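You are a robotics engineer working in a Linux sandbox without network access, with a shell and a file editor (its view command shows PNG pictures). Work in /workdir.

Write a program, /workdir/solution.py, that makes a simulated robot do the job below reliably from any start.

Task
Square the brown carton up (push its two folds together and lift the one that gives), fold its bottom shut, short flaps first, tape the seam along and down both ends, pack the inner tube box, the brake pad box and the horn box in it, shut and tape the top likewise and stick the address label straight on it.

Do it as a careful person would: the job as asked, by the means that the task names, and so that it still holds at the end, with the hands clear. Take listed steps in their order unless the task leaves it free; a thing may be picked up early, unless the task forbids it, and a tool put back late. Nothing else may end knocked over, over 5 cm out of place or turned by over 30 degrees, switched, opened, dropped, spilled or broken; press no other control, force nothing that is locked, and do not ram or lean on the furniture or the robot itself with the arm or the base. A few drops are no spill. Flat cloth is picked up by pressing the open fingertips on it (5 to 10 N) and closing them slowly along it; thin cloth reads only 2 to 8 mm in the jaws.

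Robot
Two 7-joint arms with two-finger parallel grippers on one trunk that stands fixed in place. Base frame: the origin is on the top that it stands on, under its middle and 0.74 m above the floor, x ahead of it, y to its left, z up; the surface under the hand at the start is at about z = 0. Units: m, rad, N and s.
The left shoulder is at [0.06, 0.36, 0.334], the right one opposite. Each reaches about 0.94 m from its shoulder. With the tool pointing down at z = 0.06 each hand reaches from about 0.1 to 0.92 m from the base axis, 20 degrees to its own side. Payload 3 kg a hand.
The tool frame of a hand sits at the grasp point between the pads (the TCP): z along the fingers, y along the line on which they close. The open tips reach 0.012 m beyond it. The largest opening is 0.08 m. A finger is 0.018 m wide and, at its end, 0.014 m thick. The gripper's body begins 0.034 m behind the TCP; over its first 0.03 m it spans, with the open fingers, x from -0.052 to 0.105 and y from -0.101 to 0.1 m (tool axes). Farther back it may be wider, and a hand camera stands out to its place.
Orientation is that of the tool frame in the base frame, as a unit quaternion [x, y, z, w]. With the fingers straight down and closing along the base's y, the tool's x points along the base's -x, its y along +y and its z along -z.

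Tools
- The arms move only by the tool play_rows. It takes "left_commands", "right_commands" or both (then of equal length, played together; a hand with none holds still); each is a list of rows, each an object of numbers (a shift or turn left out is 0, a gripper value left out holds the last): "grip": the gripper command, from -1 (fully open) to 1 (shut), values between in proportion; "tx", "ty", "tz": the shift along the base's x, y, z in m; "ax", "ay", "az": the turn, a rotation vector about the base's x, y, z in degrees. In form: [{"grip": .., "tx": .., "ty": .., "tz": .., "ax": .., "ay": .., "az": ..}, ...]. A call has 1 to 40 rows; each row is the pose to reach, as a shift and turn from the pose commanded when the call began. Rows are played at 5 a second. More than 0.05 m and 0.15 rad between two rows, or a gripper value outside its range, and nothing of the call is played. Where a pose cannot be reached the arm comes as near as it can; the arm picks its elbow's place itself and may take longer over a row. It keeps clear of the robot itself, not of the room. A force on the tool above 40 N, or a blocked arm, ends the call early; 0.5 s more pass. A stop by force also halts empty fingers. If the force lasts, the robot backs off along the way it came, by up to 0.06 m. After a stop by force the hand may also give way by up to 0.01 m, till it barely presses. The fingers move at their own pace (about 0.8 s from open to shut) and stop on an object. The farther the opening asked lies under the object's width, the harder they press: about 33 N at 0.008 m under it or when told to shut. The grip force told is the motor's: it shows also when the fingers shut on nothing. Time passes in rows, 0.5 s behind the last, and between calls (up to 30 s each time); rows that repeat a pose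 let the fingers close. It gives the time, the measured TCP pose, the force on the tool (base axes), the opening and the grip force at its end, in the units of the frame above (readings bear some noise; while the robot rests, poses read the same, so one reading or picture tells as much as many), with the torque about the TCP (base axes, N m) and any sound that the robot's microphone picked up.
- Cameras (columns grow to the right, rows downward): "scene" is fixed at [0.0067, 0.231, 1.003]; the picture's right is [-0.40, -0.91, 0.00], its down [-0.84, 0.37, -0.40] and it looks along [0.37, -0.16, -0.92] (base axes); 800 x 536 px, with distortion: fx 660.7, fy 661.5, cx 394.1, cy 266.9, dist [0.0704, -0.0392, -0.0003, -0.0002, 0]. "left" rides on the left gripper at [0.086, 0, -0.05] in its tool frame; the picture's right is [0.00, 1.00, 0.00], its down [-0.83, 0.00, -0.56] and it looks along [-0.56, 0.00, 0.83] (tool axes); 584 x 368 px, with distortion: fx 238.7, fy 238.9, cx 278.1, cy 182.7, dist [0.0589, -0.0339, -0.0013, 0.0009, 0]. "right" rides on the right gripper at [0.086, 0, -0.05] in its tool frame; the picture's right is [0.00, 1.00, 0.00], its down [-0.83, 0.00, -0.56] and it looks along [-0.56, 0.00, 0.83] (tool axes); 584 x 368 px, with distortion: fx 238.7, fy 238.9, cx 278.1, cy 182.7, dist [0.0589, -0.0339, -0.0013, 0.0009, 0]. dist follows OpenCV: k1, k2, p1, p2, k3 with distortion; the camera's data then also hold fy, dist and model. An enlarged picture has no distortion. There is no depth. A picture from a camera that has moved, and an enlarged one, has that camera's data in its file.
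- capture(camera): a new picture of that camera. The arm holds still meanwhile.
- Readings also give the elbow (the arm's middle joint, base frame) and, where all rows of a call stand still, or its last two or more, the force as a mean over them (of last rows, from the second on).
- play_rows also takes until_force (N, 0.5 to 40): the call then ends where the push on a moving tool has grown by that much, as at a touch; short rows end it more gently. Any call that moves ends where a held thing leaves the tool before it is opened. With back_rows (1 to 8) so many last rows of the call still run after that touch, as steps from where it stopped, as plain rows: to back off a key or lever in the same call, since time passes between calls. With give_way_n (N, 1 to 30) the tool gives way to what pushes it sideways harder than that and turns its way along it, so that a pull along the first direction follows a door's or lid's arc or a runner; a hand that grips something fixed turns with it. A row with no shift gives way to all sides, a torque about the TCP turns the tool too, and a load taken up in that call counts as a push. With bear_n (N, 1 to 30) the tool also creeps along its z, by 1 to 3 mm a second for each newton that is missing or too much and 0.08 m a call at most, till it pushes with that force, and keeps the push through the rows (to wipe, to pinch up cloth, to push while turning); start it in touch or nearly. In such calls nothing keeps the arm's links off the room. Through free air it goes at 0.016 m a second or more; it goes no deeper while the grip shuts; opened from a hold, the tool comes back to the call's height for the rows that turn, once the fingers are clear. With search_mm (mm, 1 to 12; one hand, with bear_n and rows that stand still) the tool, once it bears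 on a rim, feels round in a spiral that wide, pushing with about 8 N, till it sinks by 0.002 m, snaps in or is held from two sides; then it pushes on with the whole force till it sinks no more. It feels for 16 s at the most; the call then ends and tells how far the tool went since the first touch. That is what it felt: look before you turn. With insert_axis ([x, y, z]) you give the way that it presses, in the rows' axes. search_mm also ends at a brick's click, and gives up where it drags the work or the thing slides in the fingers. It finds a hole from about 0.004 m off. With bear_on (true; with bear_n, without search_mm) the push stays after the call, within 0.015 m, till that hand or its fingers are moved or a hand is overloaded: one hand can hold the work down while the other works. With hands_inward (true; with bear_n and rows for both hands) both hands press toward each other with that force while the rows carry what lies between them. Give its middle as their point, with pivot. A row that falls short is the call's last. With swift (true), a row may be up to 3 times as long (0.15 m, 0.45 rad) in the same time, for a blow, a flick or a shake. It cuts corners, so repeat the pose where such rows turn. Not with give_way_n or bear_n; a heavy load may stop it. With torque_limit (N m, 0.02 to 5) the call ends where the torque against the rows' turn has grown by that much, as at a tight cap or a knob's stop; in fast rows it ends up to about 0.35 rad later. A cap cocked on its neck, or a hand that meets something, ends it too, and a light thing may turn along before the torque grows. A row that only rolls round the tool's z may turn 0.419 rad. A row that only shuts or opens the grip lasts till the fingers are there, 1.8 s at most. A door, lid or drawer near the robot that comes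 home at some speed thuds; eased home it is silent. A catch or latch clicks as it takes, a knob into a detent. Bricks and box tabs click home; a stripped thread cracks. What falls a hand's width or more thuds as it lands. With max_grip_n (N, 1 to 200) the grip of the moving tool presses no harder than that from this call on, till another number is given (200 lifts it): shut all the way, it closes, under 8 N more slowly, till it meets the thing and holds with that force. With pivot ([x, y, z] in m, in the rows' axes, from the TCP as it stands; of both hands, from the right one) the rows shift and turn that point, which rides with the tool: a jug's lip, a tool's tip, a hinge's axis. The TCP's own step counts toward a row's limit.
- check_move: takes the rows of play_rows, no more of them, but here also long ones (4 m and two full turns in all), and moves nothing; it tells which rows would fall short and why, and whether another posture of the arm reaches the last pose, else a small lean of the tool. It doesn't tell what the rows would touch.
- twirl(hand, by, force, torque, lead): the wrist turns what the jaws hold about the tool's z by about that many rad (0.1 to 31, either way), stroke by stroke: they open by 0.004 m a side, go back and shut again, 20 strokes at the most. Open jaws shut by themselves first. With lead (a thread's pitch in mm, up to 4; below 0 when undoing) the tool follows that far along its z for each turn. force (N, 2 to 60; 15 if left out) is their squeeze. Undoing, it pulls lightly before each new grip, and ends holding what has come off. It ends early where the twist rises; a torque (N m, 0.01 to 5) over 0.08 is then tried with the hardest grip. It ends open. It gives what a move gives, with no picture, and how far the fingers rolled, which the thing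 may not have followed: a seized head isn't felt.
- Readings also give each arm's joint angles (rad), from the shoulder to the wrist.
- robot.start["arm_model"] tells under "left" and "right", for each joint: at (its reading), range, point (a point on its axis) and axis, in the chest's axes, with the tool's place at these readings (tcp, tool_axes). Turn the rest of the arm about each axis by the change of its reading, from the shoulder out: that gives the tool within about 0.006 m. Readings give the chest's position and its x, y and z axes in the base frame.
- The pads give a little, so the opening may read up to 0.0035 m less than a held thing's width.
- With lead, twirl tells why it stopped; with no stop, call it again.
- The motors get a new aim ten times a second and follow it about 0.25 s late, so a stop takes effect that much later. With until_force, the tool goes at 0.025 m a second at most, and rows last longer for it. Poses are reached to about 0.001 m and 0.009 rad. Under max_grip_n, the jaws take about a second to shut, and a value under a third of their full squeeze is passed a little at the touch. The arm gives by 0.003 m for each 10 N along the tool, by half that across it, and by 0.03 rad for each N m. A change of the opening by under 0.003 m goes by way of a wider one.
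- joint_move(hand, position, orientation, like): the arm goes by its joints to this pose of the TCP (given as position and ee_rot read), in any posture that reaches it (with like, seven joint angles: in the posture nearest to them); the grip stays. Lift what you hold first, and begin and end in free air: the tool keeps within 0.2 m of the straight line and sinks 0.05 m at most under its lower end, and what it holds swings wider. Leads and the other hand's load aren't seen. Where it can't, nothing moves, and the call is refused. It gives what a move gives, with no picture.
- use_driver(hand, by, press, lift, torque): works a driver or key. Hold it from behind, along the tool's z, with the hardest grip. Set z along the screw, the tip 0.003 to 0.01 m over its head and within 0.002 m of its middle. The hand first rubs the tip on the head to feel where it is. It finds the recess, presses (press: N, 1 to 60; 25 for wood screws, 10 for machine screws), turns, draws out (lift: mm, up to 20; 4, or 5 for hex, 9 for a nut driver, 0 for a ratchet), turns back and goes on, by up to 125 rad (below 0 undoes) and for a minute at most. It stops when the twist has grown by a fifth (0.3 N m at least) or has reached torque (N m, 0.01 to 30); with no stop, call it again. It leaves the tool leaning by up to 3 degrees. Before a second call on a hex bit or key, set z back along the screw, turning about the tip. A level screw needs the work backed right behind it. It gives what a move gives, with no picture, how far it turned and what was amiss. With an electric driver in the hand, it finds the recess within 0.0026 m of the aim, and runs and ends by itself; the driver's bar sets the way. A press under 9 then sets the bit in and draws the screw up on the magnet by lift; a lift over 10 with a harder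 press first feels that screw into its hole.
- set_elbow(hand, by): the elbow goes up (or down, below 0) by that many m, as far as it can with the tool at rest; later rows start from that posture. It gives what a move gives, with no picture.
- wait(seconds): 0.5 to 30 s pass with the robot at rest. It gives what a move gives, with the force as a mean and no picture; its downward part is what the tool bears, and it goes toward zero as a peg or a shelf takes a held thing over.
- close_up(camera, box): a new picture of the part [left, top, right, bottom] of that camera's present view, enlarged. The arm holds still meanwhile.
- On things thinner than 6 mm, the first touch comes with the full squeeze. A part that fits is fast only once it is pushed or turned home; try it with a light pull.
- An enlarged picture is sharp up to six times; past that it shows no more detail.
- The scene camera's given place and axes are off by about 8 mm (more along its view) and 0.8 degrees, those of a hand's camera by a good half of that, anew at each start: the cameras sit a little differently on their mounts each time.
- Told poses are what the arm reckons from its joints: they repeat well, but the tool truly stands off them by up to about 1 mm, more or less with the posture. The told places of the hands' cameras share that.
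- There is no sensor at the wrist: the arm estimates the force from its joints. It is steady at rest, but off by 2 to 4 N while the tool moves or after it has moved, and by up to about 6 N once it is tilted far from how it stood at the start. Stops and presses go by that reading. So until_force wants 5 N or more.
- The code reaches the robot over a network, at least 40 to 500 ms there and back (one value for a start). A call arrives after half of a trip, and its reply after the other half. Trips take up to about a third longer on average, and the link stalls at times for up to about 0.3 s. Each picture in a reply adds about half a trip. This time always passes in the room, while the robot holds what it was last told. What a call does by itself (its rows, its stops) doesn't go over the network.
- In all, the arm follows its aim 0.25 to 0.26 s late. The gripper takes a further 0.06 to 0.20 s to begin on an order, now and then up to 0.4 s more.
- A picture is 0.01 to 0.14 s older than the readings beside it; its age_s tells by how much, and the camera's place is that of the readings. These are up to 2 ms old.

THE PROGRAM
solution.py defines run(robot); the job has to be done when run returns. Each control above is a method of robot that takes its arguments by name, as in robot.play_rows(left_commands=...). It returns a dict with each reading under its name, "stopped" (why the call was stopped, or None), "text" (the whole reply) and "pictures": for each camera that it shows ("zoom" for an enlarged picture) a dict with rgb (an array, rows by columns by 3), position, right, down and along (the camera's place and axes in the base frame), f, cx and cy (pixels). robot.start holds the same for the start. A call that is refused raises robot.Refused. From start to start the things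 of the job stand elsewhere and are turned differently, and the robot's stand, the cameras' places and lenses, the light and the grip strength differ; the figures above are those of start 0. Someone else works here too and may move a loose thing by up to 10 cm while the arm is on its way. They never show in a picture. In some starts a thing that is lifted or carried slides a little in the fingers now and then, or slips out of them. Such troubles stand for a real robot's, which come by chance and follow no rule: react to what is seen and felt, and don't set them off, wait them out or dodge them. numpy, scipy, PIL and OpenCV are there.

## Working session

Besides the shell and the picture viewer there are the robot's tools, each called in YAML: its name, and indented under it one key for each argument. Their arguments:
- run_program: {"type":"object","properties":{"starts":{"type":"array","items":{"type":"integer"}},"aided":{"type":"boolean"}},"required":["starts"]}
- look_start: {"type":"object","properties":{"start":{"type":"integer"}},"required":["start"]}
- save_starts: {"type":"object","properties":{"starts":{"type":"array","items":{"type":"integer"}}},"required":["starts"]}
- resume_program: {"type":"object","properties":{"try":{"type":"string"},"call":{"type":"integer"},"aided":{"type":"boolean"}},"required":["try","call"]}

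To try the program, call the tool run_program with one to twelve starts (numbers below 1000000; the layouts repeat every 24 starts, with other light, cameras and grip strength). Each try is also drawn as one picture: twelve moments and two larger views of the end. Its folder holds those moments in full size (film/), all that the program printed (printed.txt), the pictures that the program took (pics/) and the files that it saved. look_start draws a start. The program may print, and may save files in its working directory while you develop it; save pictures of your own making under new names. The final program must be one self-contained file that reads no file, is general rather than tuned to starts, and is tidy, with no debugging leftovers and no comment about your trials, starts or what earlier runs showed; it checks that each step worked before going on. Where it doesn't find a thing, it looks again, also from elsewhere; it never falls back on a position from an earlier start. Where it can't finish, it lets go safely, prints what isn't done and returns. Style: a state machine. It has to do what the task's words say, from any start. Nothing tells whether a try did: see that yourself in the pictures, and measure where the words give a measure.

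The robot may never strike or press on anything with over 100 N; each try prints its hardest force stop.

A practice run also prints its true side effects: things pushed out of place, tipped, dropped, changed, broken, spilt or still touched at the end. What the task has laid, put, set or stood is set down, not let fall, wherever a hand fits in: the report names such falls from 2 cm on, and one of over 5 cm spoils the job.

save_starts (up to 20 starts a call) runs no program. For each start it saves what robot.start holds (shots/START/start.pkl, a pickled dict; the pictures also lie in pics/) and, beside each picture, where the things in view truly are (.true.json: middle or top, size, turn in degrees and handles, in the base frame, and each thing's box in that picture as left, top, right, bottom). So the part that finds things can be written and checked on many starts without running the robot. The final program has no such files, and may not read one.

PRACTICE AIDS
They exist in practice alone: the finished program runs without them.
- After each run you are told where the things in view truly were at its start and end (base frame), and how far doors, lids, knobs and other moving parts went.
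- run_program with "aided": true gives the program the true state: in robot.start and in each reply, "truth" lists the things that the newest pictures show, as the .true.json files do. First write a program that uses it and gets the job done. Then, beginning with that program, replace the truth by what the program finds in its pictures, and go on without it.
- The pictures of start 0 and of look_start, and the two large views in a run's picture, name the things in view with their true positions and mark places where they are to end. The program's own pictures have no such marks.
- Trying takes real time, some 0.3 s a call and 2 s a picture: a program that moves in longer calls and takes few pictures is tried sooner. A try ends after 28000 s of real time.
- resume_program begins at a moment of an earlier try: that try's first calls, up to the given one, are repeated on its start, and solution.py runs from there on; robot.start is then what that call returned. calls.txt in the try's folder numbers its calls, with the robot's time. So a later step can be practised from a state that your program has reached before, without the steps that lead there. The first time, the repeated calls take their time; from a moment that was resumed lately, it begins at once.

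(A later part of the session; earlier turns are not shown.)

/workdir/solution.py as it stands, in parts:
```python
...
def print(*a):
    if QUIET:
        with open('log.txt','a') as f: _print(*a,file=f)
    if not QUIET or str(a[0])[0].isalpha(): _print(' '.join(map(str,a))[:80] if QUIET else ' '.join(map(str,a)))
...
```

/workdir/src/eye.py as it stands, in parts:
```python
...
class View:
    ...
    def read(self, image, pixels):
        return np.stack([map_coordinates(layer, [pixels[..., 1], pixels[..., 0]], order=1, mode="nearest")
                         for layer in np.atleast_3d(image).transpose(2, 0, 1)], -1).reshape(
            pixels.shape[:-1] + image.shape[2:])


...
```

```bash
cd /workdir; cat src/kin.py; sed -n 1,105p src/things.py
```

```text
# Arm geometry. Joint readings are mapped onto the usual link frames of the arm.
SHOULDER = {"left": vec(0.06, 0.36, 0.334), "right": vec(0.06, -0.36, 0.334)}
UPPER, FORE, CRANK, WRIST, HAND = 0.316, 0.384, 0.0825, 0.088, 0.2072
JOINT_LO = vec(-2.862, -1.728, -2.862, 0.105, -2.862, -0.2, -3.648)
JOINT_HI = vec(2.862, 1.728, 2.862, 3.037, 2.862, 3.124, 2.077)
PARKED = vec(-0.42, -0.3, 0, 2.18, 0, 1.26, -0.42)
MIRROR, FLIP = np.diag([1.0, -1.0, 1.0]), np.diag([-1.0, 1.0, -1.0])


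def _rot(axis, q):
    c, s = np.cos(q), np.sin(q)
    R = np.zeros(np.shape(q) + (3, 3))
    i, j = (axis + 1) % 3, (axis + 2) % 3
    R[..., axis, axis] = 1
    R[..., i, i], R[..., i, j], R[..., j, i], R[..., j, j] = c, -s, s, c
    return R


def links(q):
    """Origin and axes of the right arm's seven links and of its tool, from the shoulder, for q (..., 7)."""
    o = np.zeros(q.shape[:-1] + (3,))
    R1 = _rot(2, q[..., 0])
    R2 = R1 @ _rot(1, q[..., 1])
    R3 = R2 @ _rot(2, q[..., 2])
    elbow = R3 @ vec(CRANK, 0, UPPER)
    R4 = R3 @ _rot(1, q[..., 3])
    wrist = elbow + R4 @ vec(-CRANK, 0, FORE)
    R5 = R4 @ _rot(2, q[..., 4])
    R6 = R5 @ _rot(1, q[..., 5] - math.pi)
    flange = wrist + R6 @ vec(WRIST, 0, 0)
    R7 = R6 @ _rot(2, -q[..., 6]) @ FLIP
    return [(o, R1), (o, R2), (o, R3), (elbow, R4), (wrist, R5), (wrist, R6), (flange + R7[..., 2] * HAND, R7)]


def as_right(hand, pose):
    """A tool pose from the shoulder; the left arm's is mirrored so that one model serves both."""
    p, R = pose.p - SHOULDER[hand], pose.R
    return (MIRROR @ p, MIRROR @ R @ MIRROR) if hand == "left" else (p, R)


def forward(hand, q):
    p, R = links(np.asarray(q, float))[-1]
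    if hand == "left":
        p, R = MIRROR @ p, MIRROR @ R @ MIRROR
    return Pose(p + SHOULDER[hand], R)


def follow(hand, q, poses):
    """The joints (len(poses), n, 7) along a tool path from n start postures, moving the joints least."""
    out = []
    for pose in poses:
        p, R = as_right(hand, pose)
        for _ in range(3):
            L = links(q)
            tcp, axes = L[-1]
            spin = np.stack([M[..., k] for (_, M), k in zip(L, (2, 1, 2, 1, 2, 1, 2))], -2)
            arms = tcp[:, None] - np.stack([o for o, _ in L], -2)
            J = np.concatenate([np.cross(spin, arms), spin], -1)
            error = np.concatenate([p - tcp, 0.5 * np.cross(axes, R[None], axis=1).sum(-1)], -1)
            step = np.linalg.solve(J.swapaxes(1, 2) @ J + 1e-5 * np.eye(6), error[..., None])
            q = q + np.clip((J @ step)[..., 0], -0.4, 0.4)
        lost = np.linalg.norm(links(q)[-1][0] - p, axis=-1) > 0.002
        q = np.where(lost[:, None], JOINT_HI + 1, q)
        out.append(q)
    return np.array(out)


def postures(hand, pose, spacing=0.04):
    """The joint solutions (n, 7) for a tool pose, sampled along the last joint."""
    p, R = as_right(hand, pose)
    q7 = np.arange(JOINT_LO[6], JOINT_HI[6], spacing)
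    R6 = R @ FLIP @ _rot(2, q7)
    wrist = p - HAND * R[:, 2] - WRIST * R6[..., 0]
    la, lb = math.hypot(CRANK, UPPER), math.hypot(CRANK, FORE)
    out = []
    with np.errstate(invalid="ignore"):
        q4 = math.atan2(CRANK, UPPER) + math.atan2(CRANK, FORE) + np.arccos(
            (np.sum(wrist ** 2, -1) - la ** 2 - lb ** 2) / (2 * la * lb))
        v4 = _rot(1, -q4) @ vec(CRANK, 0, UPPER) + vec(-CRANK, 0, FORE)
        v6 = np.einsum("nij,ni->nj", R6, wrist)
        mid, half = np.arctan2(-v6[:, 0], v6[:, 2]), np.arccos(v4[:, 2] / np.hypot(v6[:, 0], v6[:, 2]))
        for b in (mid + half, mid - half):
            w = np.einsum("nij,nj->ni", _rot(1, b), v6)
            q5 = np.arctan2(0, v4[:, 0]) - np.arctan2(w[:, 1], w[:, 0])
            R3 = R6 @ _rot(1, -b) @ _rot(2, -q5) @ _rot(1, -q4)
            for s in (1, -1):
                q = np.stack([np.arctan2(s * R3[:, 1, 2], s * R3[:, 0, 2]), s * np.arccos(np.clip(R3[:, 2, 2], -1, 1)),
                              np.arctan2(s * R3[:, 2, 1], -s * R3[:, 2, 0]), q4, q5, b + math.pi, q7], -1)
                out.append(JOINT_LO + (q - JOINT_LO) % (2 * math.pi))
    out = np.concatenate(out)
    return out[np.all(out <= JOINT_HI, -1)]


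# Balls (x, y, z, radius) that cover the links; keyed by the link's number, -1 is the base and 6 the hand.
BALLS = {
    -1: [(-0.085, 0, -0.28, 0.088), (-0.025, 0, -0.3, 0.1), (0, 0, -0.25, 0.074), (0, 0, -0.19, 0.086)],
    0: [(0, 0, -0.11, 0.07), (0, 0.068, 0, 0.07), (0, -0.068, 0, 0.07)],
    2: [(0, 0, 0.09, 0.07), (0, 0, 0.16, 0.062), (0, 0, 0.22, 0.062), (0.04, 0, 0.28, 0.07),
        (CRANK, 0.055, UPPER, 0.06), (CRANK, -0.055, UPPER, 0.06)],
    3: [(-0.05, 0, 0.04, 0.068), (-CRANK, 0, 0.11, 0.06), (-CRANK, 0, 0.17, 0.058)],
    4: [(0, 0.05, -0.16, 0.04), (0, 0.075, -0.11, 0.038), (0, 0.08, -0.06, 0.04), (0, 0.07, 0, 0.055)],
    5: [(0, 0, 0, 0.052), (0.045, 0, 0, 0.05), (WRIST, 0, 0.04, 0.047), (WRIST, 0, -0.02, 0.047),
        (WRIST, 0, -0.07, 0.047)],
    6: [(0, y, z, 0.025) for y in (-0.082, -0.04, 0, 0.04, 0.082) for z in (-0.055, -0.09)]
    + [(0.092, 0, -0.067, 0.025), (0.055, 0, -0.085, 0.012), (-0.04, 0, -0.064, 0.024),
       (-0.06, 0.06, -0.125, 0.022), (-0.06, -0.06, -0.125, 0.022)],
}
FINGER_BALLS = [(0, y, 0, 0.014) for y in (-0.047, 0, 0.047)]
POLE = np.array([(0.018 - 0.2 * z, 0, z, 0.022) for z in np.arange(0.09, 1.0, 0.035)]
                + [(x, 0, 0.06, 0.045) for x in (-0.05, 0, 0.05)])

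# The circle (x, y, radius), from the right shoulder, in which the robot does not put that elbow.
BEHIND = vec(-0.36, 0.17, 0.235)


def balls(hand, q, load=()):
    """Centres (..., n, 3), radii and link numbers of an arm's balls; those of a load count as link 7."""
    L, centres, radii, owner = links(q), [], [], []
    for k, group in list(BALLS.items()) + ([(7, load)] if len(load) else []):
        b = np.array(group, float)
        if hand == "left" and k == 7:
            b[:, 1] *= -1
        o, R = L[min(k, 6)] if k >= 0 else (L[0][0], np.eye(3))
        centres.append(o[..., None, :] + b[:, :3] @ R.swapaxes(-1, -2))
        radii.append(b[:, 3])
        owner.append(np.full(len(b), k))
    centres = np.concatenate(centres, -2)
    if hand == "left":
        centres = centres @ MIRROR
    return centres + SHOULDER[hand], np.concatenate(radii), np.concatenate(owner)


def ball_gap(a, ra, b, rb):
    square = (a * a).sum(-1)[..., None] + (b * b).sum(-1)[..., None, :] - 2 * a @ b.swapaxes(-1, -2)
    return (np.sqrt(np.maximum(square, 0)) - ra[:, None] - rb).min((-1, -2))


class Block:
    """A box in the room: its middle, its axes and its size."""

    def __init__(self, p, R, size):
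        self.p, self.R, self.size = np.array(p, float), np.array(R, float), np.array(size, float)

    def at(self, *local):
        return self.p + self.R @ vec(*local)

    def distance(self, points):
        d = np.abs((points - self.p) @ self.R) - self.size / 2
        return np.linalg.norm(np.maximum(d, 0), axis=-1) + np.minimum(d.max(-1), 0)


def _skin(lo, hi, spacing=0.02):
    grid = np.stack(np.meshgrid(*[np.linspace(a, b, 2 + int((b - a) / spacing)) for a, b in zip(lo, hi)]), -1)
    grid = grid.reshape(-1, 3)
    return grid[((grid == lo) | (grid == hi)).any(1)]


HAND_PARTS = np.array([((-0.02, -0.103, -0.112), (0.02, 0.103, -0.034)),
                       ((-0.052, -0.018, -0.083), (-0.02, 0.018, -0.045)),
                       ((0.075, -0.018, -0.085), (0.11, 0.018, -0.05))])
HAND_SKIN = np.concatenate([_skin(lo, hi) for lo, hi in HAND_PARTS])
FINGER_SKIN = _skin((-0.009, 0, -0.03), (0.009, 0.014, 0.012))


def hand_room(poses, blocks, touching=()):
    """The room between the hand and the things along a path; the fingers may touch the things named."""
    body = np.array([q.p + HAND_SKIN @ q.R.T for q in poses])
    fingers = []
    for q in poses:
        finger = FINGER_SKIN + Y * (0.04 if q.grip is None else 0.02 * (1 - q.grip))
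        fingers.append(q.p + np.concatenate([finger, finger @ MIRROR]) @ q.R.T)
    whole = np.concatenate([body, fingers], 1)
    room = {"hand at table": body[..., 2].min()}
    for name, block in blocks.items():
        room["hand at " + name] = block.distance(body if name in touching else whole).min()
    return room


def hands_apart(plan):
    """The least room between the two hands' bodies at the waypoints of a plan."""
    if len(plan) < 2:
        return 1.0
    points = np.array([(a.p + HAND_SKIN @ a.R.T - b.p) @ b.R for a, b in zip(*plan.values())])
    return min(Block((lo + hi) / 2, np.eye(3), hi - lo).distance(points).min() for lo, hi in HAND_PARTS)


def clearances(hand, q, blocks, others=None, load=(), free=False):
    """How much room (m) postures q (..., 7) leave, by kind; a joint's distance to its stop counts at 0.2 m/rad."""
    c, r, k = balls(hand, q, load)

    def pair(one, two):
        return ball_gap(c[..., one, :], r[one], c[..., two, :], r[two])

    moving, arm = k > 0, (k > 0) & (k < 6)
    room = {"joints": 0.2 * np.minimum(q - JOINT_LO, JOINT_HI - q).min(-1),
            "self": np.minimum(np.minimum(pair(k >= 4, k <= 0), pair(k >= 6, (k == 2) | (k == 3))) - 0.01,
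                               pair(k >= 6, k == 4) + 0.015),
            "pole": ball_gap(c[..., moving, :], r[moving], POLE[:, :3], POLE[:, 3]),
            "behind": np.linalg.norm(links(q)[3][0][..., :2] - BEHIND[:2], axis=-1) - BEHIND[2],
            "table": (c[..., arm, 2] - r[arm]).min(-1) - 0.02,
            "bounds": (np.minimum(0.74 - c[..., 0], 0.95 - c[..., 2]) - r).min(-1)}
    coarse = moving if free else arm
    for name, block in blocks.items():
        room[name] = (block.distance(c[..., coarse, :]) - r[coarse]).min(-1)
    if others is not None:
        room["other arm"] = ball_gap(c[..., moving, :], r[moving], *others) - 0.01
    return room


def least(room):
    return np.min(list(room.values()), 0)


def stride(a, b, step=0.04, spin=0.13):
    """How many steps lie between two poses."""
    return max(np.linalg.norm(a.p - b.p) / step, np.linalg.norm(rotvec(b.R @ a.R.T)) / spin)


def dense(plan, step=0.04, spin=0.13):
    """Tool paths cut into short steps, the same number for both hands."""
    out = {h: [ways[0]] for h, ways in plan.items()}
    for i in range(1, max(map(len, plan.values()))):
        legs = {h: (out[h][-1], ways[min(i, len(ways) - 1)]) for h, ways in plan.items()}
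        n = max(1, math.ceil(max(stride(a, b, step, spin) for a, b in legs.values()) - 1e-6))
        for h, (a, b) in legs.items():
            out[h] += [a.toward(b, (k + 1) / n) for k in range(n)]
    return out


def arms_apart(left, right, loads):
    """The room between the arms in these postures; what is left between the hands themselves does not count."""
    (a, ra, ka), (b, rb, kb) = balls("left", left, loads["left"]), balls("right", right, loads["right"])
    return np.minimum(ball_gap(a[..., (ka > 0) & (ka != 6), :], ra[(ka > 0) & (ka != 6)], b, rb),
                      ball_gap(a[..., ka == 6, :], ra[ka == 6], b[..., kb != 6, :], rb[kb != 6])) - 0.01


# The carton: half its outer length, height and width, its flaps' length, and how far out and up they are hinged.
HALF = vec(0.119, 0.053, 0.084)
FLAP, CARD = 0.0815, 0.004
HINGE = {"short": (0.117, 0.047), "long": (0.082, 0.051)}
FLAT = 2.0
# The carton's axes as it lies at first, stands on its top, lies on its back and stands on its bottom.
LYING, INVERTED, ON_BACK, UPRIGHT = (turn(Z, rad(-90)) @ turn(X, rad(a)) for a in (0, -90, 0, 90))


class Carton(Thing):
    """The carton: its middle, its axes (along, toward its top, across), the angle in its corners and those of its flaps.

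    flaps[end][side] is 0 in line with the wall and 90 shut; end 0 is the bottom, and the sides face +x, +z, -x and -z.
    """

    def __init__(self, p, R, corner=90.0, flaps=np.zeros((2, 4))):
        self.corner, self.flaps = corner, np.array(flaps, float)
        slant = vec(math.cos(rad(corner)), 0, math.sin(rad(corner)))
        parts = []
        for side, sign in enumerate((1, 1, -1, -1)):
            middle, along, half = (0.08 * sign * slant, X, 0.115) if side % 2 else (0.115 * sign * X, slant, 0.08)
            out = np.cross(along, Y) * sign * (1 if side % 2 else -1)
            height = HINGE["long" if side % 2 else "short"][1]
            wall = cuboid((-half - 0.001, 0, -height), (half + 0.001, CARD, height))
            parts.append(middle + wall @ np.array([along, out, Y]))
            for up, angle in zip((-Y, Y), np.radians(self.flaps[:, side])):
                way = up * math.cos(angle) - out * math.sin(angle)
                plate = cuboid((0.002 - half, -CARD / 2, 0), (half - 0.002, CARD / 2, FLAP))
                parts.append(middle + out * CARD / 2 + up * height + plate @ np.array([along, np.cross(along, way), way]))
        super().__init__(parts, "brown", None, p, R)
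        self.p[2] -= self.corners()[:, 2].min()
        self.end, self.standing = int(self.R[2, 1] > 0), abs(self.R[2, 1]) > 0.5
        self.slack = vec(0.05, 0.05, 0.5, 0.1 if corner < 4 else 3, *[8 if self.standing else 0.5] * 4)

    def varied(self, change):
        flaps = self.flaps.copy()
        flaps[self.end] += change[4:]
        return Carton(self.p + vec(*change[:2], 0), turn(Z, change[2]) @ self.R, self.corner + change[3], flaps)

    @property
    def along(self):
        """The way of the seam, toward the robot's right."""
        return self.R[:, 0]

    @property
    def across(self):
        """The level way across the seam, away from the robot."""
        return np.cross(Z, self.along)

    def top(self, along=0.0, across=0.0, over=0.0):
        return self.p + along * self.along + across * self.across + (HALF[1] + over) * Z

    def hinge(self, kind, out):
        return self.p + out * HINGE[kind][0] + Z * HINGE[kind][1]

    def pair(self, kind):
        return self.flaps[self.end, int(kind == "long")::2]

    def folded(self, **angles):
        """The carton with its upper short or long flaps at these angles."""
        flaps = self.flaps.copy()
        for kind, angle in angles.items():
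            flaps[self.end, int(kind == "long")::2] = angle
        return Carton(self.p, self.R, self.corner, flaps)

    def body(self):
        """Its walls as a block, short of their rim."""
        return Block(self.p - 0.02 * Z, self.R, 2 * HALF)

    def resting(self, p, R, lift=0.0):
        """The carton at p and turned to R, with its lowest corner this high over the table."""
        new = Carton(p, R, self.corner, self.flaps)
        new.p[2] += lift
        return new

    def aligned(self, p):
        """The carton at p, square to the robot."""
        return self.resting(p, turn(Z, -self.yaw - math.pi / 2) @ self.R)

    def rolled(self, way, angle):
        """The carton tipped by angle degrees toward way, over its lowest edge on that side."""
        block = self.block()
        edge = block.p * (1, 1, 0) + way * (np.abs(way @ block.R) @ block.size / 2)
        R = turn(np.cross(Z, way), rad(angle))
        return self.placed(edge + R @ (self.p - edge), R @ self.R)

    def mishaps(self):
        if self.standing or self.corner > 78:
            return [self.resting(self.p, turn(self.along, rad(angle)) @ self.R) for angle in (90, -90)]
        return [Carton(self.p, self.R, corner) for corner in (FLAT, 20, 45, 65, 86)]

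    def between(self, goal, count, lift=0.0):
        """Stages from here to goal, both included, with the lowest corner this high over the table."""
        stages = [Pose(self.p, self.R).toward(Pose(goal.p, goal.R), t) for t in np.linspace(0, 1, count)]
        return [self.resting(stage.p, stage.R, lift) for stage in stages]


def disc(x, y, radius, z):
    angles = np.arange(12) * math.pi / 6
    return np.column_stack([x + radius * np.cos(angles), y + radius * np.sin(angles), np.full(12, z)])


def solid(low, high):
```

```bash
cd /workdir; cat src/plans.py
```

```text
def leaning(tip, out, tilt, camera=1):
    """Shut fingers that lean toward out, their inner edge at tip; the camera is on the outer side or (-1) the inner."""
    R = lean(out, tilt, camera * out)
    return Pose(tip - R @ vec(-0.009 * camera, 0, 0.012), R, SHUT)


def touch(point, normal, R, grip=SHUT):
    """Fingers with axes R that touch a face, the middle of their tips over point."""
    return Pose(point + normal * (np.abs(normal @ R) @ (0.009, 0.014, 0)) - 0.012 * R[:, 2], R, grip)


def raised(pose, height):
    return pose.moved(height * Z, pose.grip)


def drag_plans(start, goal, points, grip, leans=(0, 20)):
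    """Fingertips press on a thing, at one of these points of its own, and slide it; a lean below 0 lowers the camera."""
    stages, plans = [Pose(start.p, start.R).toward(Pose(goal.p, goal.R), t) for t in (0, 0.5, 1)], []
    for point, tilt, way in itertools.product(points, leans, range(0, 360, 45)):
        press = touch(point, Z, lean(heading(way), tilt, -heading(way)), grip)
        poses = [press.on(stage.p, stage.R) for stage in stages]
        plans += [{hand: [raised(poses[0], 0.07), raised(poses[0], 0.012)] + poses + [raised(poses[-1], 0.07)]}
                  for hand in HANDS]
    return plans


def square_plan(carton, shift, across):
    """The fingers push the folds together and the right one lifts its fold, on to where the carton will stay square."""
    along = carton.along
    fold = carton.p * (1, 1, 0) - (0.115 + 0.08 * math.cos(rad(carton.corner))) * along + across * carton.across

    def stage(corner, press, over=0.0):
        c, s = math.cos(rad(corner)), math.sin(rad(corner))
        foot = fold + shift * (1 - max(c, 0)) * along
        height = np.interp(corner, (12, 20, 40, 50, 60, 70), (0.0035, 0.005, 0.0053, 0.0075, 0.01, 0.016))
        wall = max(0, height - 0.006) * c / s - CARD * s * (corner > 45)
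        return (leaning(foot + (press + wall) * along + height * Z, -along, np.interp(corner, (40, 75), (8, 32))),
                leaning(foot + (0.23 + 0.16 * c - press) * along + (0.003 + over + 0.16 * s) * Z, along, 8, -1))

    start = max(FLAT, carton.corner)
    rising = [stage(start, -0.01)] + [stage(a, np.interp(a, (12, 35), (0.007, 0.002)))
                                      for a in (start, 6, 12, 20, 30, 40, 50, 60, 70, 80, 90, 96) if a >= start]
    left, right = map(list, zip(*rising))
    left += [left[-1].moved(-0.01 * along), left[-1].moved(0.14 * (Z - along))]
    right += [stage(100, 0, -0.001)[1]] * 2 + [stage(a, 0, (a - 110) * 1e-4)[1] for a in (110, 120, 128, 133.5)]
    right += [stage(a, -0.003, 0.008)[1] for a in (125, 110, 95, 80)]
    return {"left": [raised(left[0], 0.1), raised(left[0], 0.02)] + left,
            "right": [raised(right[0], 0.1), raised(right[0], 0.02)] + right + [right[-1].moved(0.04 * (along + Z))]}


def square_plans(carton):
    """Each with its cost and with how far the carton goes to the right meanwhile."""
    return [(cost, shift, square_plan(carton, shift, x - carton.p[0])) for shift in (0, 0.06, 0.12)
            for x, cost in ((0.365, 0), (0.35, 0.03), (0.336, 0.12)) if abs(x - carton.p[0]) < 0.038]


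def overfolded(carton, shift):
    return Carton(carton.p + (shift - 0.08 * math.cos(rad(carton.corner)) - 0.056) * carton.along, carton.R, 134)


def clamp_plan(stages, turned, point, up, tilt):
    """Both hands clamp the end walls and take the carton through stages, themselves turning as the stages in turned."""
    start, goal, plan = stages[0], stages[-1], {}
    point = point + X * point[2] / math.tan(rad(start.corner))
    for hand, out in zip(HANDS, (-X, X)):
        R = tool(-out * math.sin(rad(tilt)) - up * math.cos(rad(tilt)), out)
        poses = [Pose(stage.at(*point + (HALF[0] - 0.003) * out) - like.R @ R @ vec(-0.009, 0, 0.012), like.R @ R, SHUT)
                 for stage, like in zip(stages, turned)]
        first, last = poses[0].moved(start.R @ out * 0.02, SHUT), poses[-1].moved(goal.R @ out * 0.015, SHUT)
        plan[hand] = [raised(first, 0.06), first] + poses + [last, raised(last, 0.06)]
    return plan


def shift_plans(start, goal, awkward=False):
    """The hands lean far enough to stay clear of upright flaps, or else meet no more than the short ones.

    From an awkward place they may take hold in more ways, and need not be square to the walls.
    """
    stages = start.between(goal, 3)
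    holds = itertools.product((42, 30), (0.05, 0.025, 0, -0.03), (30, 50, 10, -15)) if awkward \
        else ((42, 0.05, 30), (42, 0.05, 50), (42, 0.03, 10), (30, 0.02, 10))
    return [clamp_plan(stages, turned, np.round(start.R[2] + start.R[0]) * (0, 0.022, across),
                       start.R.T @ turn(-start.along, rad(away)) @ Z, tilt)
            for tilt, across, away in holds for turned in (stages, stages[2:] * 3)[:1 + awkward]]


def turn_plans(start, goal, leans):
    """A quarter turn: the hands turn only a part of the way, and the carton rolls through the rest between them."""
    back = -unit(goal.R @ start.R[2] * (1, 1, 0))
    landing = [goal.rolled(back, angle) for angle in (25, 17, 8, 0)]
    air = [start] + start.between(landing[0], 5, 0.015)
    return [clamp_plan(air + landing, air + landing[:1] * 4, np.round(start.R[2] + goal.R[2]) * (0, height, 0.05),
                       start.R.T @ turn(-start.along, rad(away)) @ Z, tilt)
            for away in leans for tilt in (20, 25, 18) for height in (0.025, 0.015)]


def tip_plans(start, goal):
    """One hand takes the upper long flap of the lying carton between its fingers and tips the carton upright."""
    point = vec(0, HINGE["long"][1] + FLAP - 0.018, HINGE["long"][0])
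    rolling = [start.rolled(-start.R[:, 1], angle) for angle in np.linspace(0, 45, 5)]
    plans = []
    for hand, camera in itertools.product(HANDS[::-1], (1, -1)):
        R = tool(-Y, camera * X)
        first = Pose(start.at(*point), rolling[-1].R @ R, gap(0.06))
        near = first.moved(0.04 * start.R[:, 1], first.grip)
        poses = [raised(near, 0.05), near, first]
        poses += [Pose(stage.at(*point), first.R, gap(0.01 + 0.036 * math.sin(rad(45 - 11.25 * k))))
                  for k, stage in enumerate(rolling)]
        poses += [Pose(stage.at(*point), stage.R @ R, SHUT) for stage in rolling[-1].between(goal, 5, 0.001)]
        plans.append({hand: poses + [poses[-1].moved(0, gap(0.03)), poses[-1].moved(0.07 * Z, gap(0.03))]})
    return plans


def on_flap(hinge, out, angle, reach, R, face=1):
    """Fingers on a flap's outer face (or -1, its inner one), reach from the hinge, with the flap folded in by angle."""
    c, s = math.cos(rad(angle)), math.sin(rad(angle))
    normal, way = face * (out * c + Z * s), Z * c - out * s
    if normal @ R[:, 2] > 0:
        side = face * unit(np.cross(R[:, 2], np.cross(Z, out)))
        return touch(hinge + FLAP * way + (FLAP - reach) * R[:, 2] + CARD / 2 * side, side, R)
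    return touch(hinge + reach * way + CARD / 2 * normal, normal, R)


def spread_plans(carton, kind, till):
    """Both hands bend a pair of flaps outward."""
    u, v = carton.along, carton.across
    if kind == "short":
        ways = [[(out, lean(unit(tilt * out + away * v), math.hypot(tilt, away), out), 0) for out in (-u, u)]
                for tilt, away in ((15, 0), (15, 10), (10, 20))]
    else:
        ways = [[(-v, lean(-v, tilt, -v), along * u), (v, lean(v, 25, v), along * u)][::order]
                for order, along, tilt in itertools.product((1, -1), (0, 0.025, -0.025), (12, 5))]
    first, plans = max(carton.pair(kind).max(), 0) + 10, []
    for way in ways:
        arcs = [[on_flap(carton.hinge(kind, out) + shift, out, a, 0.06, R, -1)
                 for a in (first, 0, -20, -40, -60, -80, -95, -till)] for out, R, shift in way]
        plans.append({hand: [raised(arc[0], 0.06)] + arc + [arc[-3], arc[-4], raised(arc[-5], 0.05)]
                      for hand, arc in zip(HANDS, arcs)})
    return plans


def short_plans(carton, till):
    """Both hands fold the short flaps in, and on past level so that they stay down."""
    first = min(carton.pair("short").min(), 0) - 6
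    angles = [first] + [a for a in (-45, -30, -15, 0, 20, 40, 60, 75, 90, 105, 115) if a > first + 5] + [till]
    plans = []
    for ends in itertools.product(((15, 0), (0, 15), (10, 25)), ((15, 0), (15, 6), (10, 10))):
        plan = {}
        for hand, out in zip(HANDS, (-carton.along, carton.along)):
            arc = []
            for a in angles:
                tilt, away = (np.interp(a, (-60, 0), pair) for pair in zip(*ends))
                R = tool(-Z - math.tan(rad(tilt)) * out - math.tan(rad(away)) * carton.across, out)
                arc.append(on_flap(carton.hinge("short", out), out, a, np.interp(a, (-20, 20, 90), (0.06, 0.054, 0.036)), R))
            entry = arc[0].moved(0.01 * out, SHUT)
            plan[hand] = [raised(entry, 0.07), entry] + arc + [arc[-4], raised(arc[-4], 0.13)]
        plans.append(plan)
    return plans


def long_arc(carton, out, along, back, tilts, camera):
    """The way of fingers that close a long flap, leaning more and more toward back."""
    hinge = carton.hinge("long", out) + along * carton.along
    arc = [on_flap(hinge, out, a, np.interp(a, (0, 60), (0.066, 0.054)),
                   lean(back, np.interp(a, (-20, 70), tilts), camera * back))
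           for a in (-80, -45, -25, 0, 20, 40, 60, 75, 88)]
    arc[0] = arc[0].moved(0.008 * out + 0.012 * Z, SHUT)
    return [raised(arc[0], 0.06)] + arc


def far_plans(carton):
    """The right hand closes the far long flap; the left one holds both short flaps down, unless a long one does that."""
    v = carton.across
    press = Pose(carton.top(0, -0.055, -0.005), lean(-v, 10, -v), OPEN)
    left = [raised(press, height) for height in (0.1, 0, 0, 0, 0, 0, 0, 0.01, 0.01, 0.02, 0.02, 0.11)]
    plans = []
    for tilt, aside, along in itertools.product((10, -4), (25, 50), (-0.06, -0.04)):
        far = long_arc(carton, v, along, turn(Z, rad(aside)) @ v, (tilt, 50), 1)
        plans.append({"left": left} if carton.pair("long").max() < 20 else {})
        plans[-1]["right"] = far[:1] + far[:-1] + [raised(far[-1], -0.012)] * 2
    return plans


# The left arm's posture as it holds the long flaps shut.
HOLDING = vec(-0.77, -0.15, 2.05, 2.39, -0.59, 0.92, -0.92)


def near_plans(carton):
    """The left hand closes the near long flap and then holds both, a finger on each."""
    v = carton.across
    plans = []
    for (aside, along), tilts in itertools.product(((30, 0.055), (40, 0.064), (50, 0.055), (50, 0.07)),
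                                                   ((-15, 35), (-15, 25), (-4, 25))):
        near = long_arc(carton, -v, along, turn(Z, rad(aside)) @ -v, tilts, -1)
        plans.append({"left": near + [near[-1].moved(d, OPEN) for d in (0, 0.033 * v, 0.033 * v - 0.0075 * Z)]})
    return plans


# The hand on the gun's handle, and balls (x, y, radius) that cover the gun, in the gun's frame.
GRIP = Pose((-0.176, 0.0335, 0.002), lean(X, 12, -X))
GUN_BALLS = [(0, 0, 0.03), (-0.04, 0.025, 0.035), (-0.103, 0.06, 0.06), (-0.22, 0.0335, 0.022), (-0.25, 0.0335, 0.022),
             (-0.28, 0.0335, 0.022)]
# The roller's way, in legs: along the seam, over the carton's top, and the handle's angle to the way of travel.
# On the walls it goes on ever deeper, by the share given last, as far as weak jaws give way.
TAPING = {"come": [(-0.161, 0.06, 88), (-0.151, -0.047, 79)],
          "stick": [(-0.125, -0.047, 79)],
          "climb": [(-0.123, -0.042, 79), (-0.123, -0.008, 79, 0.7)],
          "round": [(-0.133, 0.002, 81), (-0.127, 0.018, 86), (-0.107, 0.018, 92)],
          "press": [(-0.107, 0.007, 92)],
          "start": [(-0.08, 0.007, 92)],
          "cross": [(-0.04, 0.007, 88), (0, 0.007, 80), (0.04, 0.007, 68), (0.08, 0.007, 55), (0.105, 0.007, 44)],
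          "descend": [(0.119, 0.008, 38), (0.13, 0.008, 31), (0.137, 0.002, 23), (0.137, -0.012, 18),
                      (0.126, -0.012, 18, 0.3), (0.126, -0.044, 18, 0.6)],
          "cut": [(0.127, -0.044, 48, 0.6), (0.13, -0.044, 56, 0.5)],
          "cut again": [(0.127, -0.044, 62, 0.6)],
          "leave": [(0.16, -0.044, 56), (0.18, 0.03, 56)]}


def gun_load(grip=GRIP):
    return [(*grip.R.T @ (vec(x, y, 0) - grip.p), radius) for x, y, radius in GUN_BALLS]


def gun_pose(carton, grip, give, along, over, angle, share=0):
    handle = carton.along * math.cos(rad(angle)) + Z * math.sin(rad(angle))
    R = np.column_stack([-handle, np.cross(handle, carton.across), carton.across])
    deeper = -np.sign(along) * carton.along + max(0, 1.5 - angle / 40) * Z
    return grip.on(carton.top(along, 0, over) + share * give * deeper, R)


def tape_legs(carton, grip=GRIP, give=0.0):
    return {leg: [gun_pose(carton, grip, give, *stage) for stage in stages] for leg, stages in TAPING.items()}


def tape_path(carton, grip=GRIP):
    return sum(tape_legs(carton, grip).values(), [])


def gun_path(gun, grip=GRIP):
    """From over the gun, down onto its handle, and up with it."""
    grasp = grip.on(gun.p, gun.R)
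    return [grasp.moved(-0.07 * grasp.R[:, 2], OPEN), grasp.moved(0, OPEN), grasp.moved(0.03 * Z),
            grasp.moved(0.1 * Z + 0.04 * X), grasp.moved(0.16 * Z + 0.05 * X)]


def gun_down_plans(hand, places, grip=GRIP):
    return [{hand: [pose.moved(0) for pose in gun_path(place, grip)[::-1]]} for place in places]


def fallen_gun_plans(gun):
    """Either hand takes the handle of a gun that lies awkwardly, from the side that is up."""
    up = np.round(gun.R[2] * (0, 1, 1))
    grips = [Pose(vec(x, 0.0335, 0) + 0.002 * up, tool(math.tan(rad(tilt)) * X - up, camera * X))
             for x in (-0.202, -0.222) for tilt in (10, -15, 30) for camera in (-1, 1)]
    return [{hand: gun_path(gun, grip)} for grip in grips for hand in HANDS[::-1]]


def tipped(gun, place):
    """The ways to let go of such a gun at a place so that it settles a quarter turn nearer to lying on its plate."""
    rolled, heights = {0: (0, (0,)), 180: (-100, (25, 40))}.get(gun.rolled, (gun.rolled / 2, (0, 10, 20)))
    return [Gun(place.middle, place.yaw, rolled, raised) for raised in heights]


# How each box goes in: along and across the seam, its roll, the hand's pitch, and the height of its middle.
PACKING = {"inner tube box": (-0.06, 0.007, -25, 18, 0.047), "brake pad box": (0.005, 0.005, 2, 15, 0.032),
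           "horn box": (0.058, -0.009, 17, 6, 0.045)}
BOX_LOAD = [(x, 0, 0.022, 0.036) for x in (-0.025, 0.025)]


def box_grasp(thing, yaw, pitch, roll=0):
    """The hand on a box, turned by yaw from its length, leaning by pitch with the camera up and by roll to the side."""
    x = turn(Z, rad(yaw)) @ thing.R[:, 0]
    depth = 0.003 + 0.0005 * abs(roll)
    return Pose(thing.p + Z * (thing.p[2] - depth), turn(x, rad(roll)) @ lean(-x, pitch, x), OPEN)


def lifted(hand, grasp):
    """Up from a grasp, and a little away from the arm's base where that is near."""
    out = (grasp.p - SHOULDER[hand]) * (1, 1, 0)
    return [raised(grasp, 0.05), grasp.moved(0.1 * Z + unit(out) * np.clip(0.3 - np.linalg.norm(out), 0, 0.05), grasp.grip)]


def pick_plans(thing, grasps, hands=HANDS):
    """Plans to pick a box up, from both ends, for each grasp (yaw, pitch, roll)."""
    poses = [box_grasp(thing, yaw + end, pitch, roll) for yaw, pitch, roll in grasps for end in (0, 180)]
    return [{hand: lifted(hand, pose)[::-1] + [pose]} for pose in poses for hand in hands]


def any_grasps(thing):
    """The grasps by which a box can be carried, the squarest first."""
    grasps = list(itertools.product((0, 20, -20), (0, 20, -20, 40, -40), (0, 12, -12)))
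    if thing.block().size[0] < 0.072:
        grasps += [(90, pitch, 0) for pitch in (0, 20, -20, 40, -40)]
    return sorted(grasps, key=lambda g: min(abs(g[0]), 30) + abs(g[1]) / 3 + 2 * abs(g[2]))


def pack_plans(carton, name, box, hand):
    along, across, roll, pitch, height = PACKING[name]
    rolled = turn(-carton.across, rad(roll))
    plans = []
    for x in (carton.across, -carton.across):
        middle = carton.p * (1, 1, 0) + along * carton.along + across * x + (height + box.p[2] - BOXES[name].p[2]) * Z
        pose = Pose(middle + rolled @ Z * (box.p[2] - 0.003), rolled @ lean(-x, pitch, x))
        plans.append({hand: [raised(pose, 0.17), raised(pose, 0.05), pose]})
    return plans


def scoop_plans(label, hand, face):
    """The lower finger lifts the label's free end into line with the fingers, and they close on it.

    face is 1 if the label's printed face is to be toward the tool's y, else -1.
    """
    way, plans = label.R[:, 1], []
    end = label.at(0, -0.057, 0)
    for slope in map(rad, (60, 55, 65, 70)):
        down, over = way * math.cos(slope) - Z * math.sin(slope), way * math.sin(slope) + Z * math.cos(slope)
        R = tool(down, face * np.cross(over, down))
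        stages = [(end - 0.012 * way - 0.004 * Z, 0.06), (end - 0.003 * way - 0.004 * Z, 0.06)]
        stages += [(end + 0.038 * (way * (1 - math.cos(a)) + Z * math.sin(a)), width)
                   for a, width in zip(np.linspace(0, slope, 5), (0.06, 0.06, 0.05, 0.02, 0))]
        poses = [Pose(point + 0.002 * down + width / 2 * over, R, gap(width)) for point, width in stages]
        plans.append({hand: [raised(poses[0], 0.05)] + poses + [raised(poses[-1], 0.03), raised(poses[-1], 0.11)]})
    return plans


def lay_plans(carton, hand, face):
    """The hand lays the label down from its far end on, and lets go once the other one presses that end."""
    u, slope, plans = carton.along * np.sign(SHOULDER[hand][1]), rad(55), []
    down, over = u * math.cos(slope) - Z * math.sin(slope), u * math.sin(slope) + Z * math.cos(slope)
    for across, tilt, side in itertools.product((0.04, -0.04), (20, 35), (1, -1)):
        end = carton.top(0, across) + 0.065 * u
        tips = [end - 0.1 * down + height * Z for height in (0.06, 0.02, 0)]
        tips += [end - (0.1 - bent + bent * math.sin(slope) / slope) * u + bent * (1 - math.cos(slope)) / slope * Z
                 for bent in (0.1, 0.045)]
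        laying = [Pose(tip - 0.012 * down, tool(down, face * np.cross(over, down))) for tip in tips]
        laying += [laying[-1]] * 2 + [laying[-1].moved(d, gap(0.02)) for d in (
            0.01 * over, 0.01 * over - 0.015 * u, 0.01 * over - 0.04 * u + 0.01 * Z, 0.06 * Z - 0.05 * u)]
        press = touch(end - 0.02 * u, Z, lean(u, tilt, side * u))
        away = press.moved(0.09 * Z + 0.05 * u, SHUT)
        ways = {hand: laying, other(hand): [away] * 5 + [raised(press, 0.02)] + [raised(press, -0.003)] * 5 + [away]}
        plans.append({h: ways[h] for h in HANDS})
    return plans


def press_plans(label):
    """Two fingertips press the label down, from one end to the other."""
    plans = []
    for hand, tilt, camera in itertools.product(HANDS[::-1], (0, 15), (1, -1)):
        way = label.R[:, 1] * np.sign(label.R[1, 1] * SHOULDER[hand][1])
        presses = [touch(label.p + along * way, Z, lean(way, tilt, camera * way), gap(0.034))
                   for along in np.linspace(0.046, -0.046, 5) * -np.sign(way[1])]
        plans.append({hand: [raised(presses[0], 0.06)] + [raised(press, height) for press in presses
                                                          for height in (0.008, -0.003, -0.003, 0.008)]
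                      + [raised(presses[-1], 0.06)]})
    return plans
```

```bash
cd /workdir; ./mk.sh src/core.py src/kin.py src/nav.py src/eye.py src/things.py src/look.py src/plans.py src/job.py; wc solution.py; awk 'length>120{print FILENAME":"FNR": "length}' src/{core,kin,nav,eye,things,look,plans,job}.py | wc -l; awk 'length>120{print FILENAME":"FNR":"$0}' src/{core,kin,nav,eye,things,look,plans,job}.py; python3 -m pyflakes solution.py 2>&1 | head; python3 - <<'E'
import re,ast
s=open('/workdir/solution.py').read(); t=ast.parse(s)
names=set()
for n in ast.walk(t):
    if isinstance(n,(ast.FunctionDef,ast.ClassDef)): names.add(n.name)
for n in t.body:
    if isinstance(n,ast.Assign):
        for x in ast.walk(n.targets[0]):
            if isinstance(x,ast.Name): names.add(x.id)
print([n for n in names if len(re.findall(r'\b%s\b'%n,s))<2])
E
```

```text
  2379  14935 119831 solution.py
32
src/nav.py:130:            aims = np.clip(aims + self.random.normal(0, 0.5 + min(i / 80, 0.8), (400, 7)), JOINT_LO + 0.1, JOINT_HI - 0.1)
src/eye.py:108:    """A thing on the table, as convex parts in its own axes; colour tells it from others, edge from what is behind it."""
src/eye.py:156:        return {key: Block(self.at(*b.p), self.R @ b.R, b.size) for key, b in self.solids.items()} or {name: self.block()}
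src/things.py:13:    """The carton: its middle, its axes (along, toward its top, across), the angle in its corners and those of its flaps.
src/things.py:31:                parts.append(middle + out * CARD / 2 + up * height + plate @ np.array([along, np.cross(along, way), way]))
src/things.py:116:        boxes = [Box(size, self.colour) for size in ((long, middle, short), (long, short, middle), (middle, short, long))]
src/look.py:116:            missing = [name for name, thing in zip(SEARCH, found) if thing.match < (0.2 if name == "leaflet" else FOUND)]
src/look.py:155:        """Whether tape, which is warmer in colour than card, covers this hand's half of the seam and the end below it."""
src/look.py:190:        inner = np.array([thing.at(*part.mean(0) + 0.6 * (corner - part.mean(0))) for part in thing.parts for corner in part])
src/look.py:202:            taken, count = share(views, "not table", np.stack(np.meshgrid(np.arange(0.15, 0.5, 0.01), outward, 0), -1)[:, :, 0])
src/plans.py:19:    """Fingertips press on a thing, at one of these points of its own, and slide it; a lean below 0 lowers the camera."""
src/plans.py:156:                arc.append(on_flap(carton.hinge("short", out), out, a, np.interp(a, (-20, 20, 90), (0.06, 0.054, 0.036)), R))
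src/plans.py:174:    """The right hand closes the far long flap; the left one holds both short flaps down, unless a long one does that."""
src/plans.py:281:    return [raised(grasp, 0.05), grasp.moved(0.1 * Z + unit(out) * np.clip(0.3 - np.linalg.norm(out), 0, 0.05), grasp.grip)]
src/job.py:70:            plan = self.begin_on_carton(shift_plans(carton, goal, awkward), tries=64, enough=0.015 if awkward else 0.025)
src/job.py:100:        (hand, path), = self.begin(name, pick_plans(thing, grasps, hands), touching=(name,), tries=250, enough=0.015).items()
src/job.py:108:        """Whether a box that stands like this can be picked up when its turn comes, with the open carton at the spot."""
src/job.py:119:        grid = np.stack(np.meshgrid(np.arange(0.12, 0.67, 0.025), np.arange(-0.7, 0.72, 0.025), box.p[2]), -1).reshape(-1, 3)
src/job.py:129:                if place.block().distance(keep_clear).min() > 0.02 and room_to(others, points) > spacing and self.on_table(points):
src/job.py:138:                                      (self.carton.points(), 0.045, lambda place: self.ease(place, (other(hand),), 12) > 0.014)):
src/job.py:141:                room, plan, tracks = self.choose([{hand: lifted(hand, pose)[::-1] + [pose]} for pose in poses], enough=0.016)
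src/job.py:229:        """Lay the gun down in its own place; failing that, or with points to keep clear, where it is easy to pick up."""
src/job.py:254:        """Set the gun down, as near as there is room, so that it settles toward its plate where a taker can get at it."""
src/job.py:279:            plans = drag_plans(*(Pose(stage.crown, np.eye(3)) for stage in (gun, goal)), [0 * Z], gap(0.016), (0, 20, -20, 40))
src/job.py:310:                     if self.choose([{hand: gun_path(gun)}], gun.solids, gun.blocks("gun"), margin + 0.001)[0] > margin), None)
src/job.py:328:        """Shift the carton to one of these distances from the robot if the plans that come next lack room where it is."""
src/job.py:369:        self.blocks = {"leaflet": solid((0.53, -0.4, 0), (0.75, 0.3, 0.27)), "things": solid((0, -0.6, 0), (0.65, 0.8, 0.1))}
src/job.py:376:        """Places for the flat carton, the cheapest first, each with a plan, the points to be clear and what is on them."""
src/job.py:405:            if self.choose([plan], instead=gone)[0] > 0.008 and ("gun" not in blocking or any(self.gun_places(keep_clear))):
src/job.py:500:        plan = self.begin_on_carton(far_plans(carton), whole=True, later={"right": near and swept("left", near["left"])})
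src/job.py:515:            self.approach([{"right": tape_path(self.carton, grip)}], -0.015, shared=10, instead={"carton": self.carton.body()})
src/job.py:598:        plan = self.begin("carton", pack_plans(self.carton, name, self.things[name], hand), -0.005, instead={"carton": None})
python3.13: No module named pyflakes
[]
```

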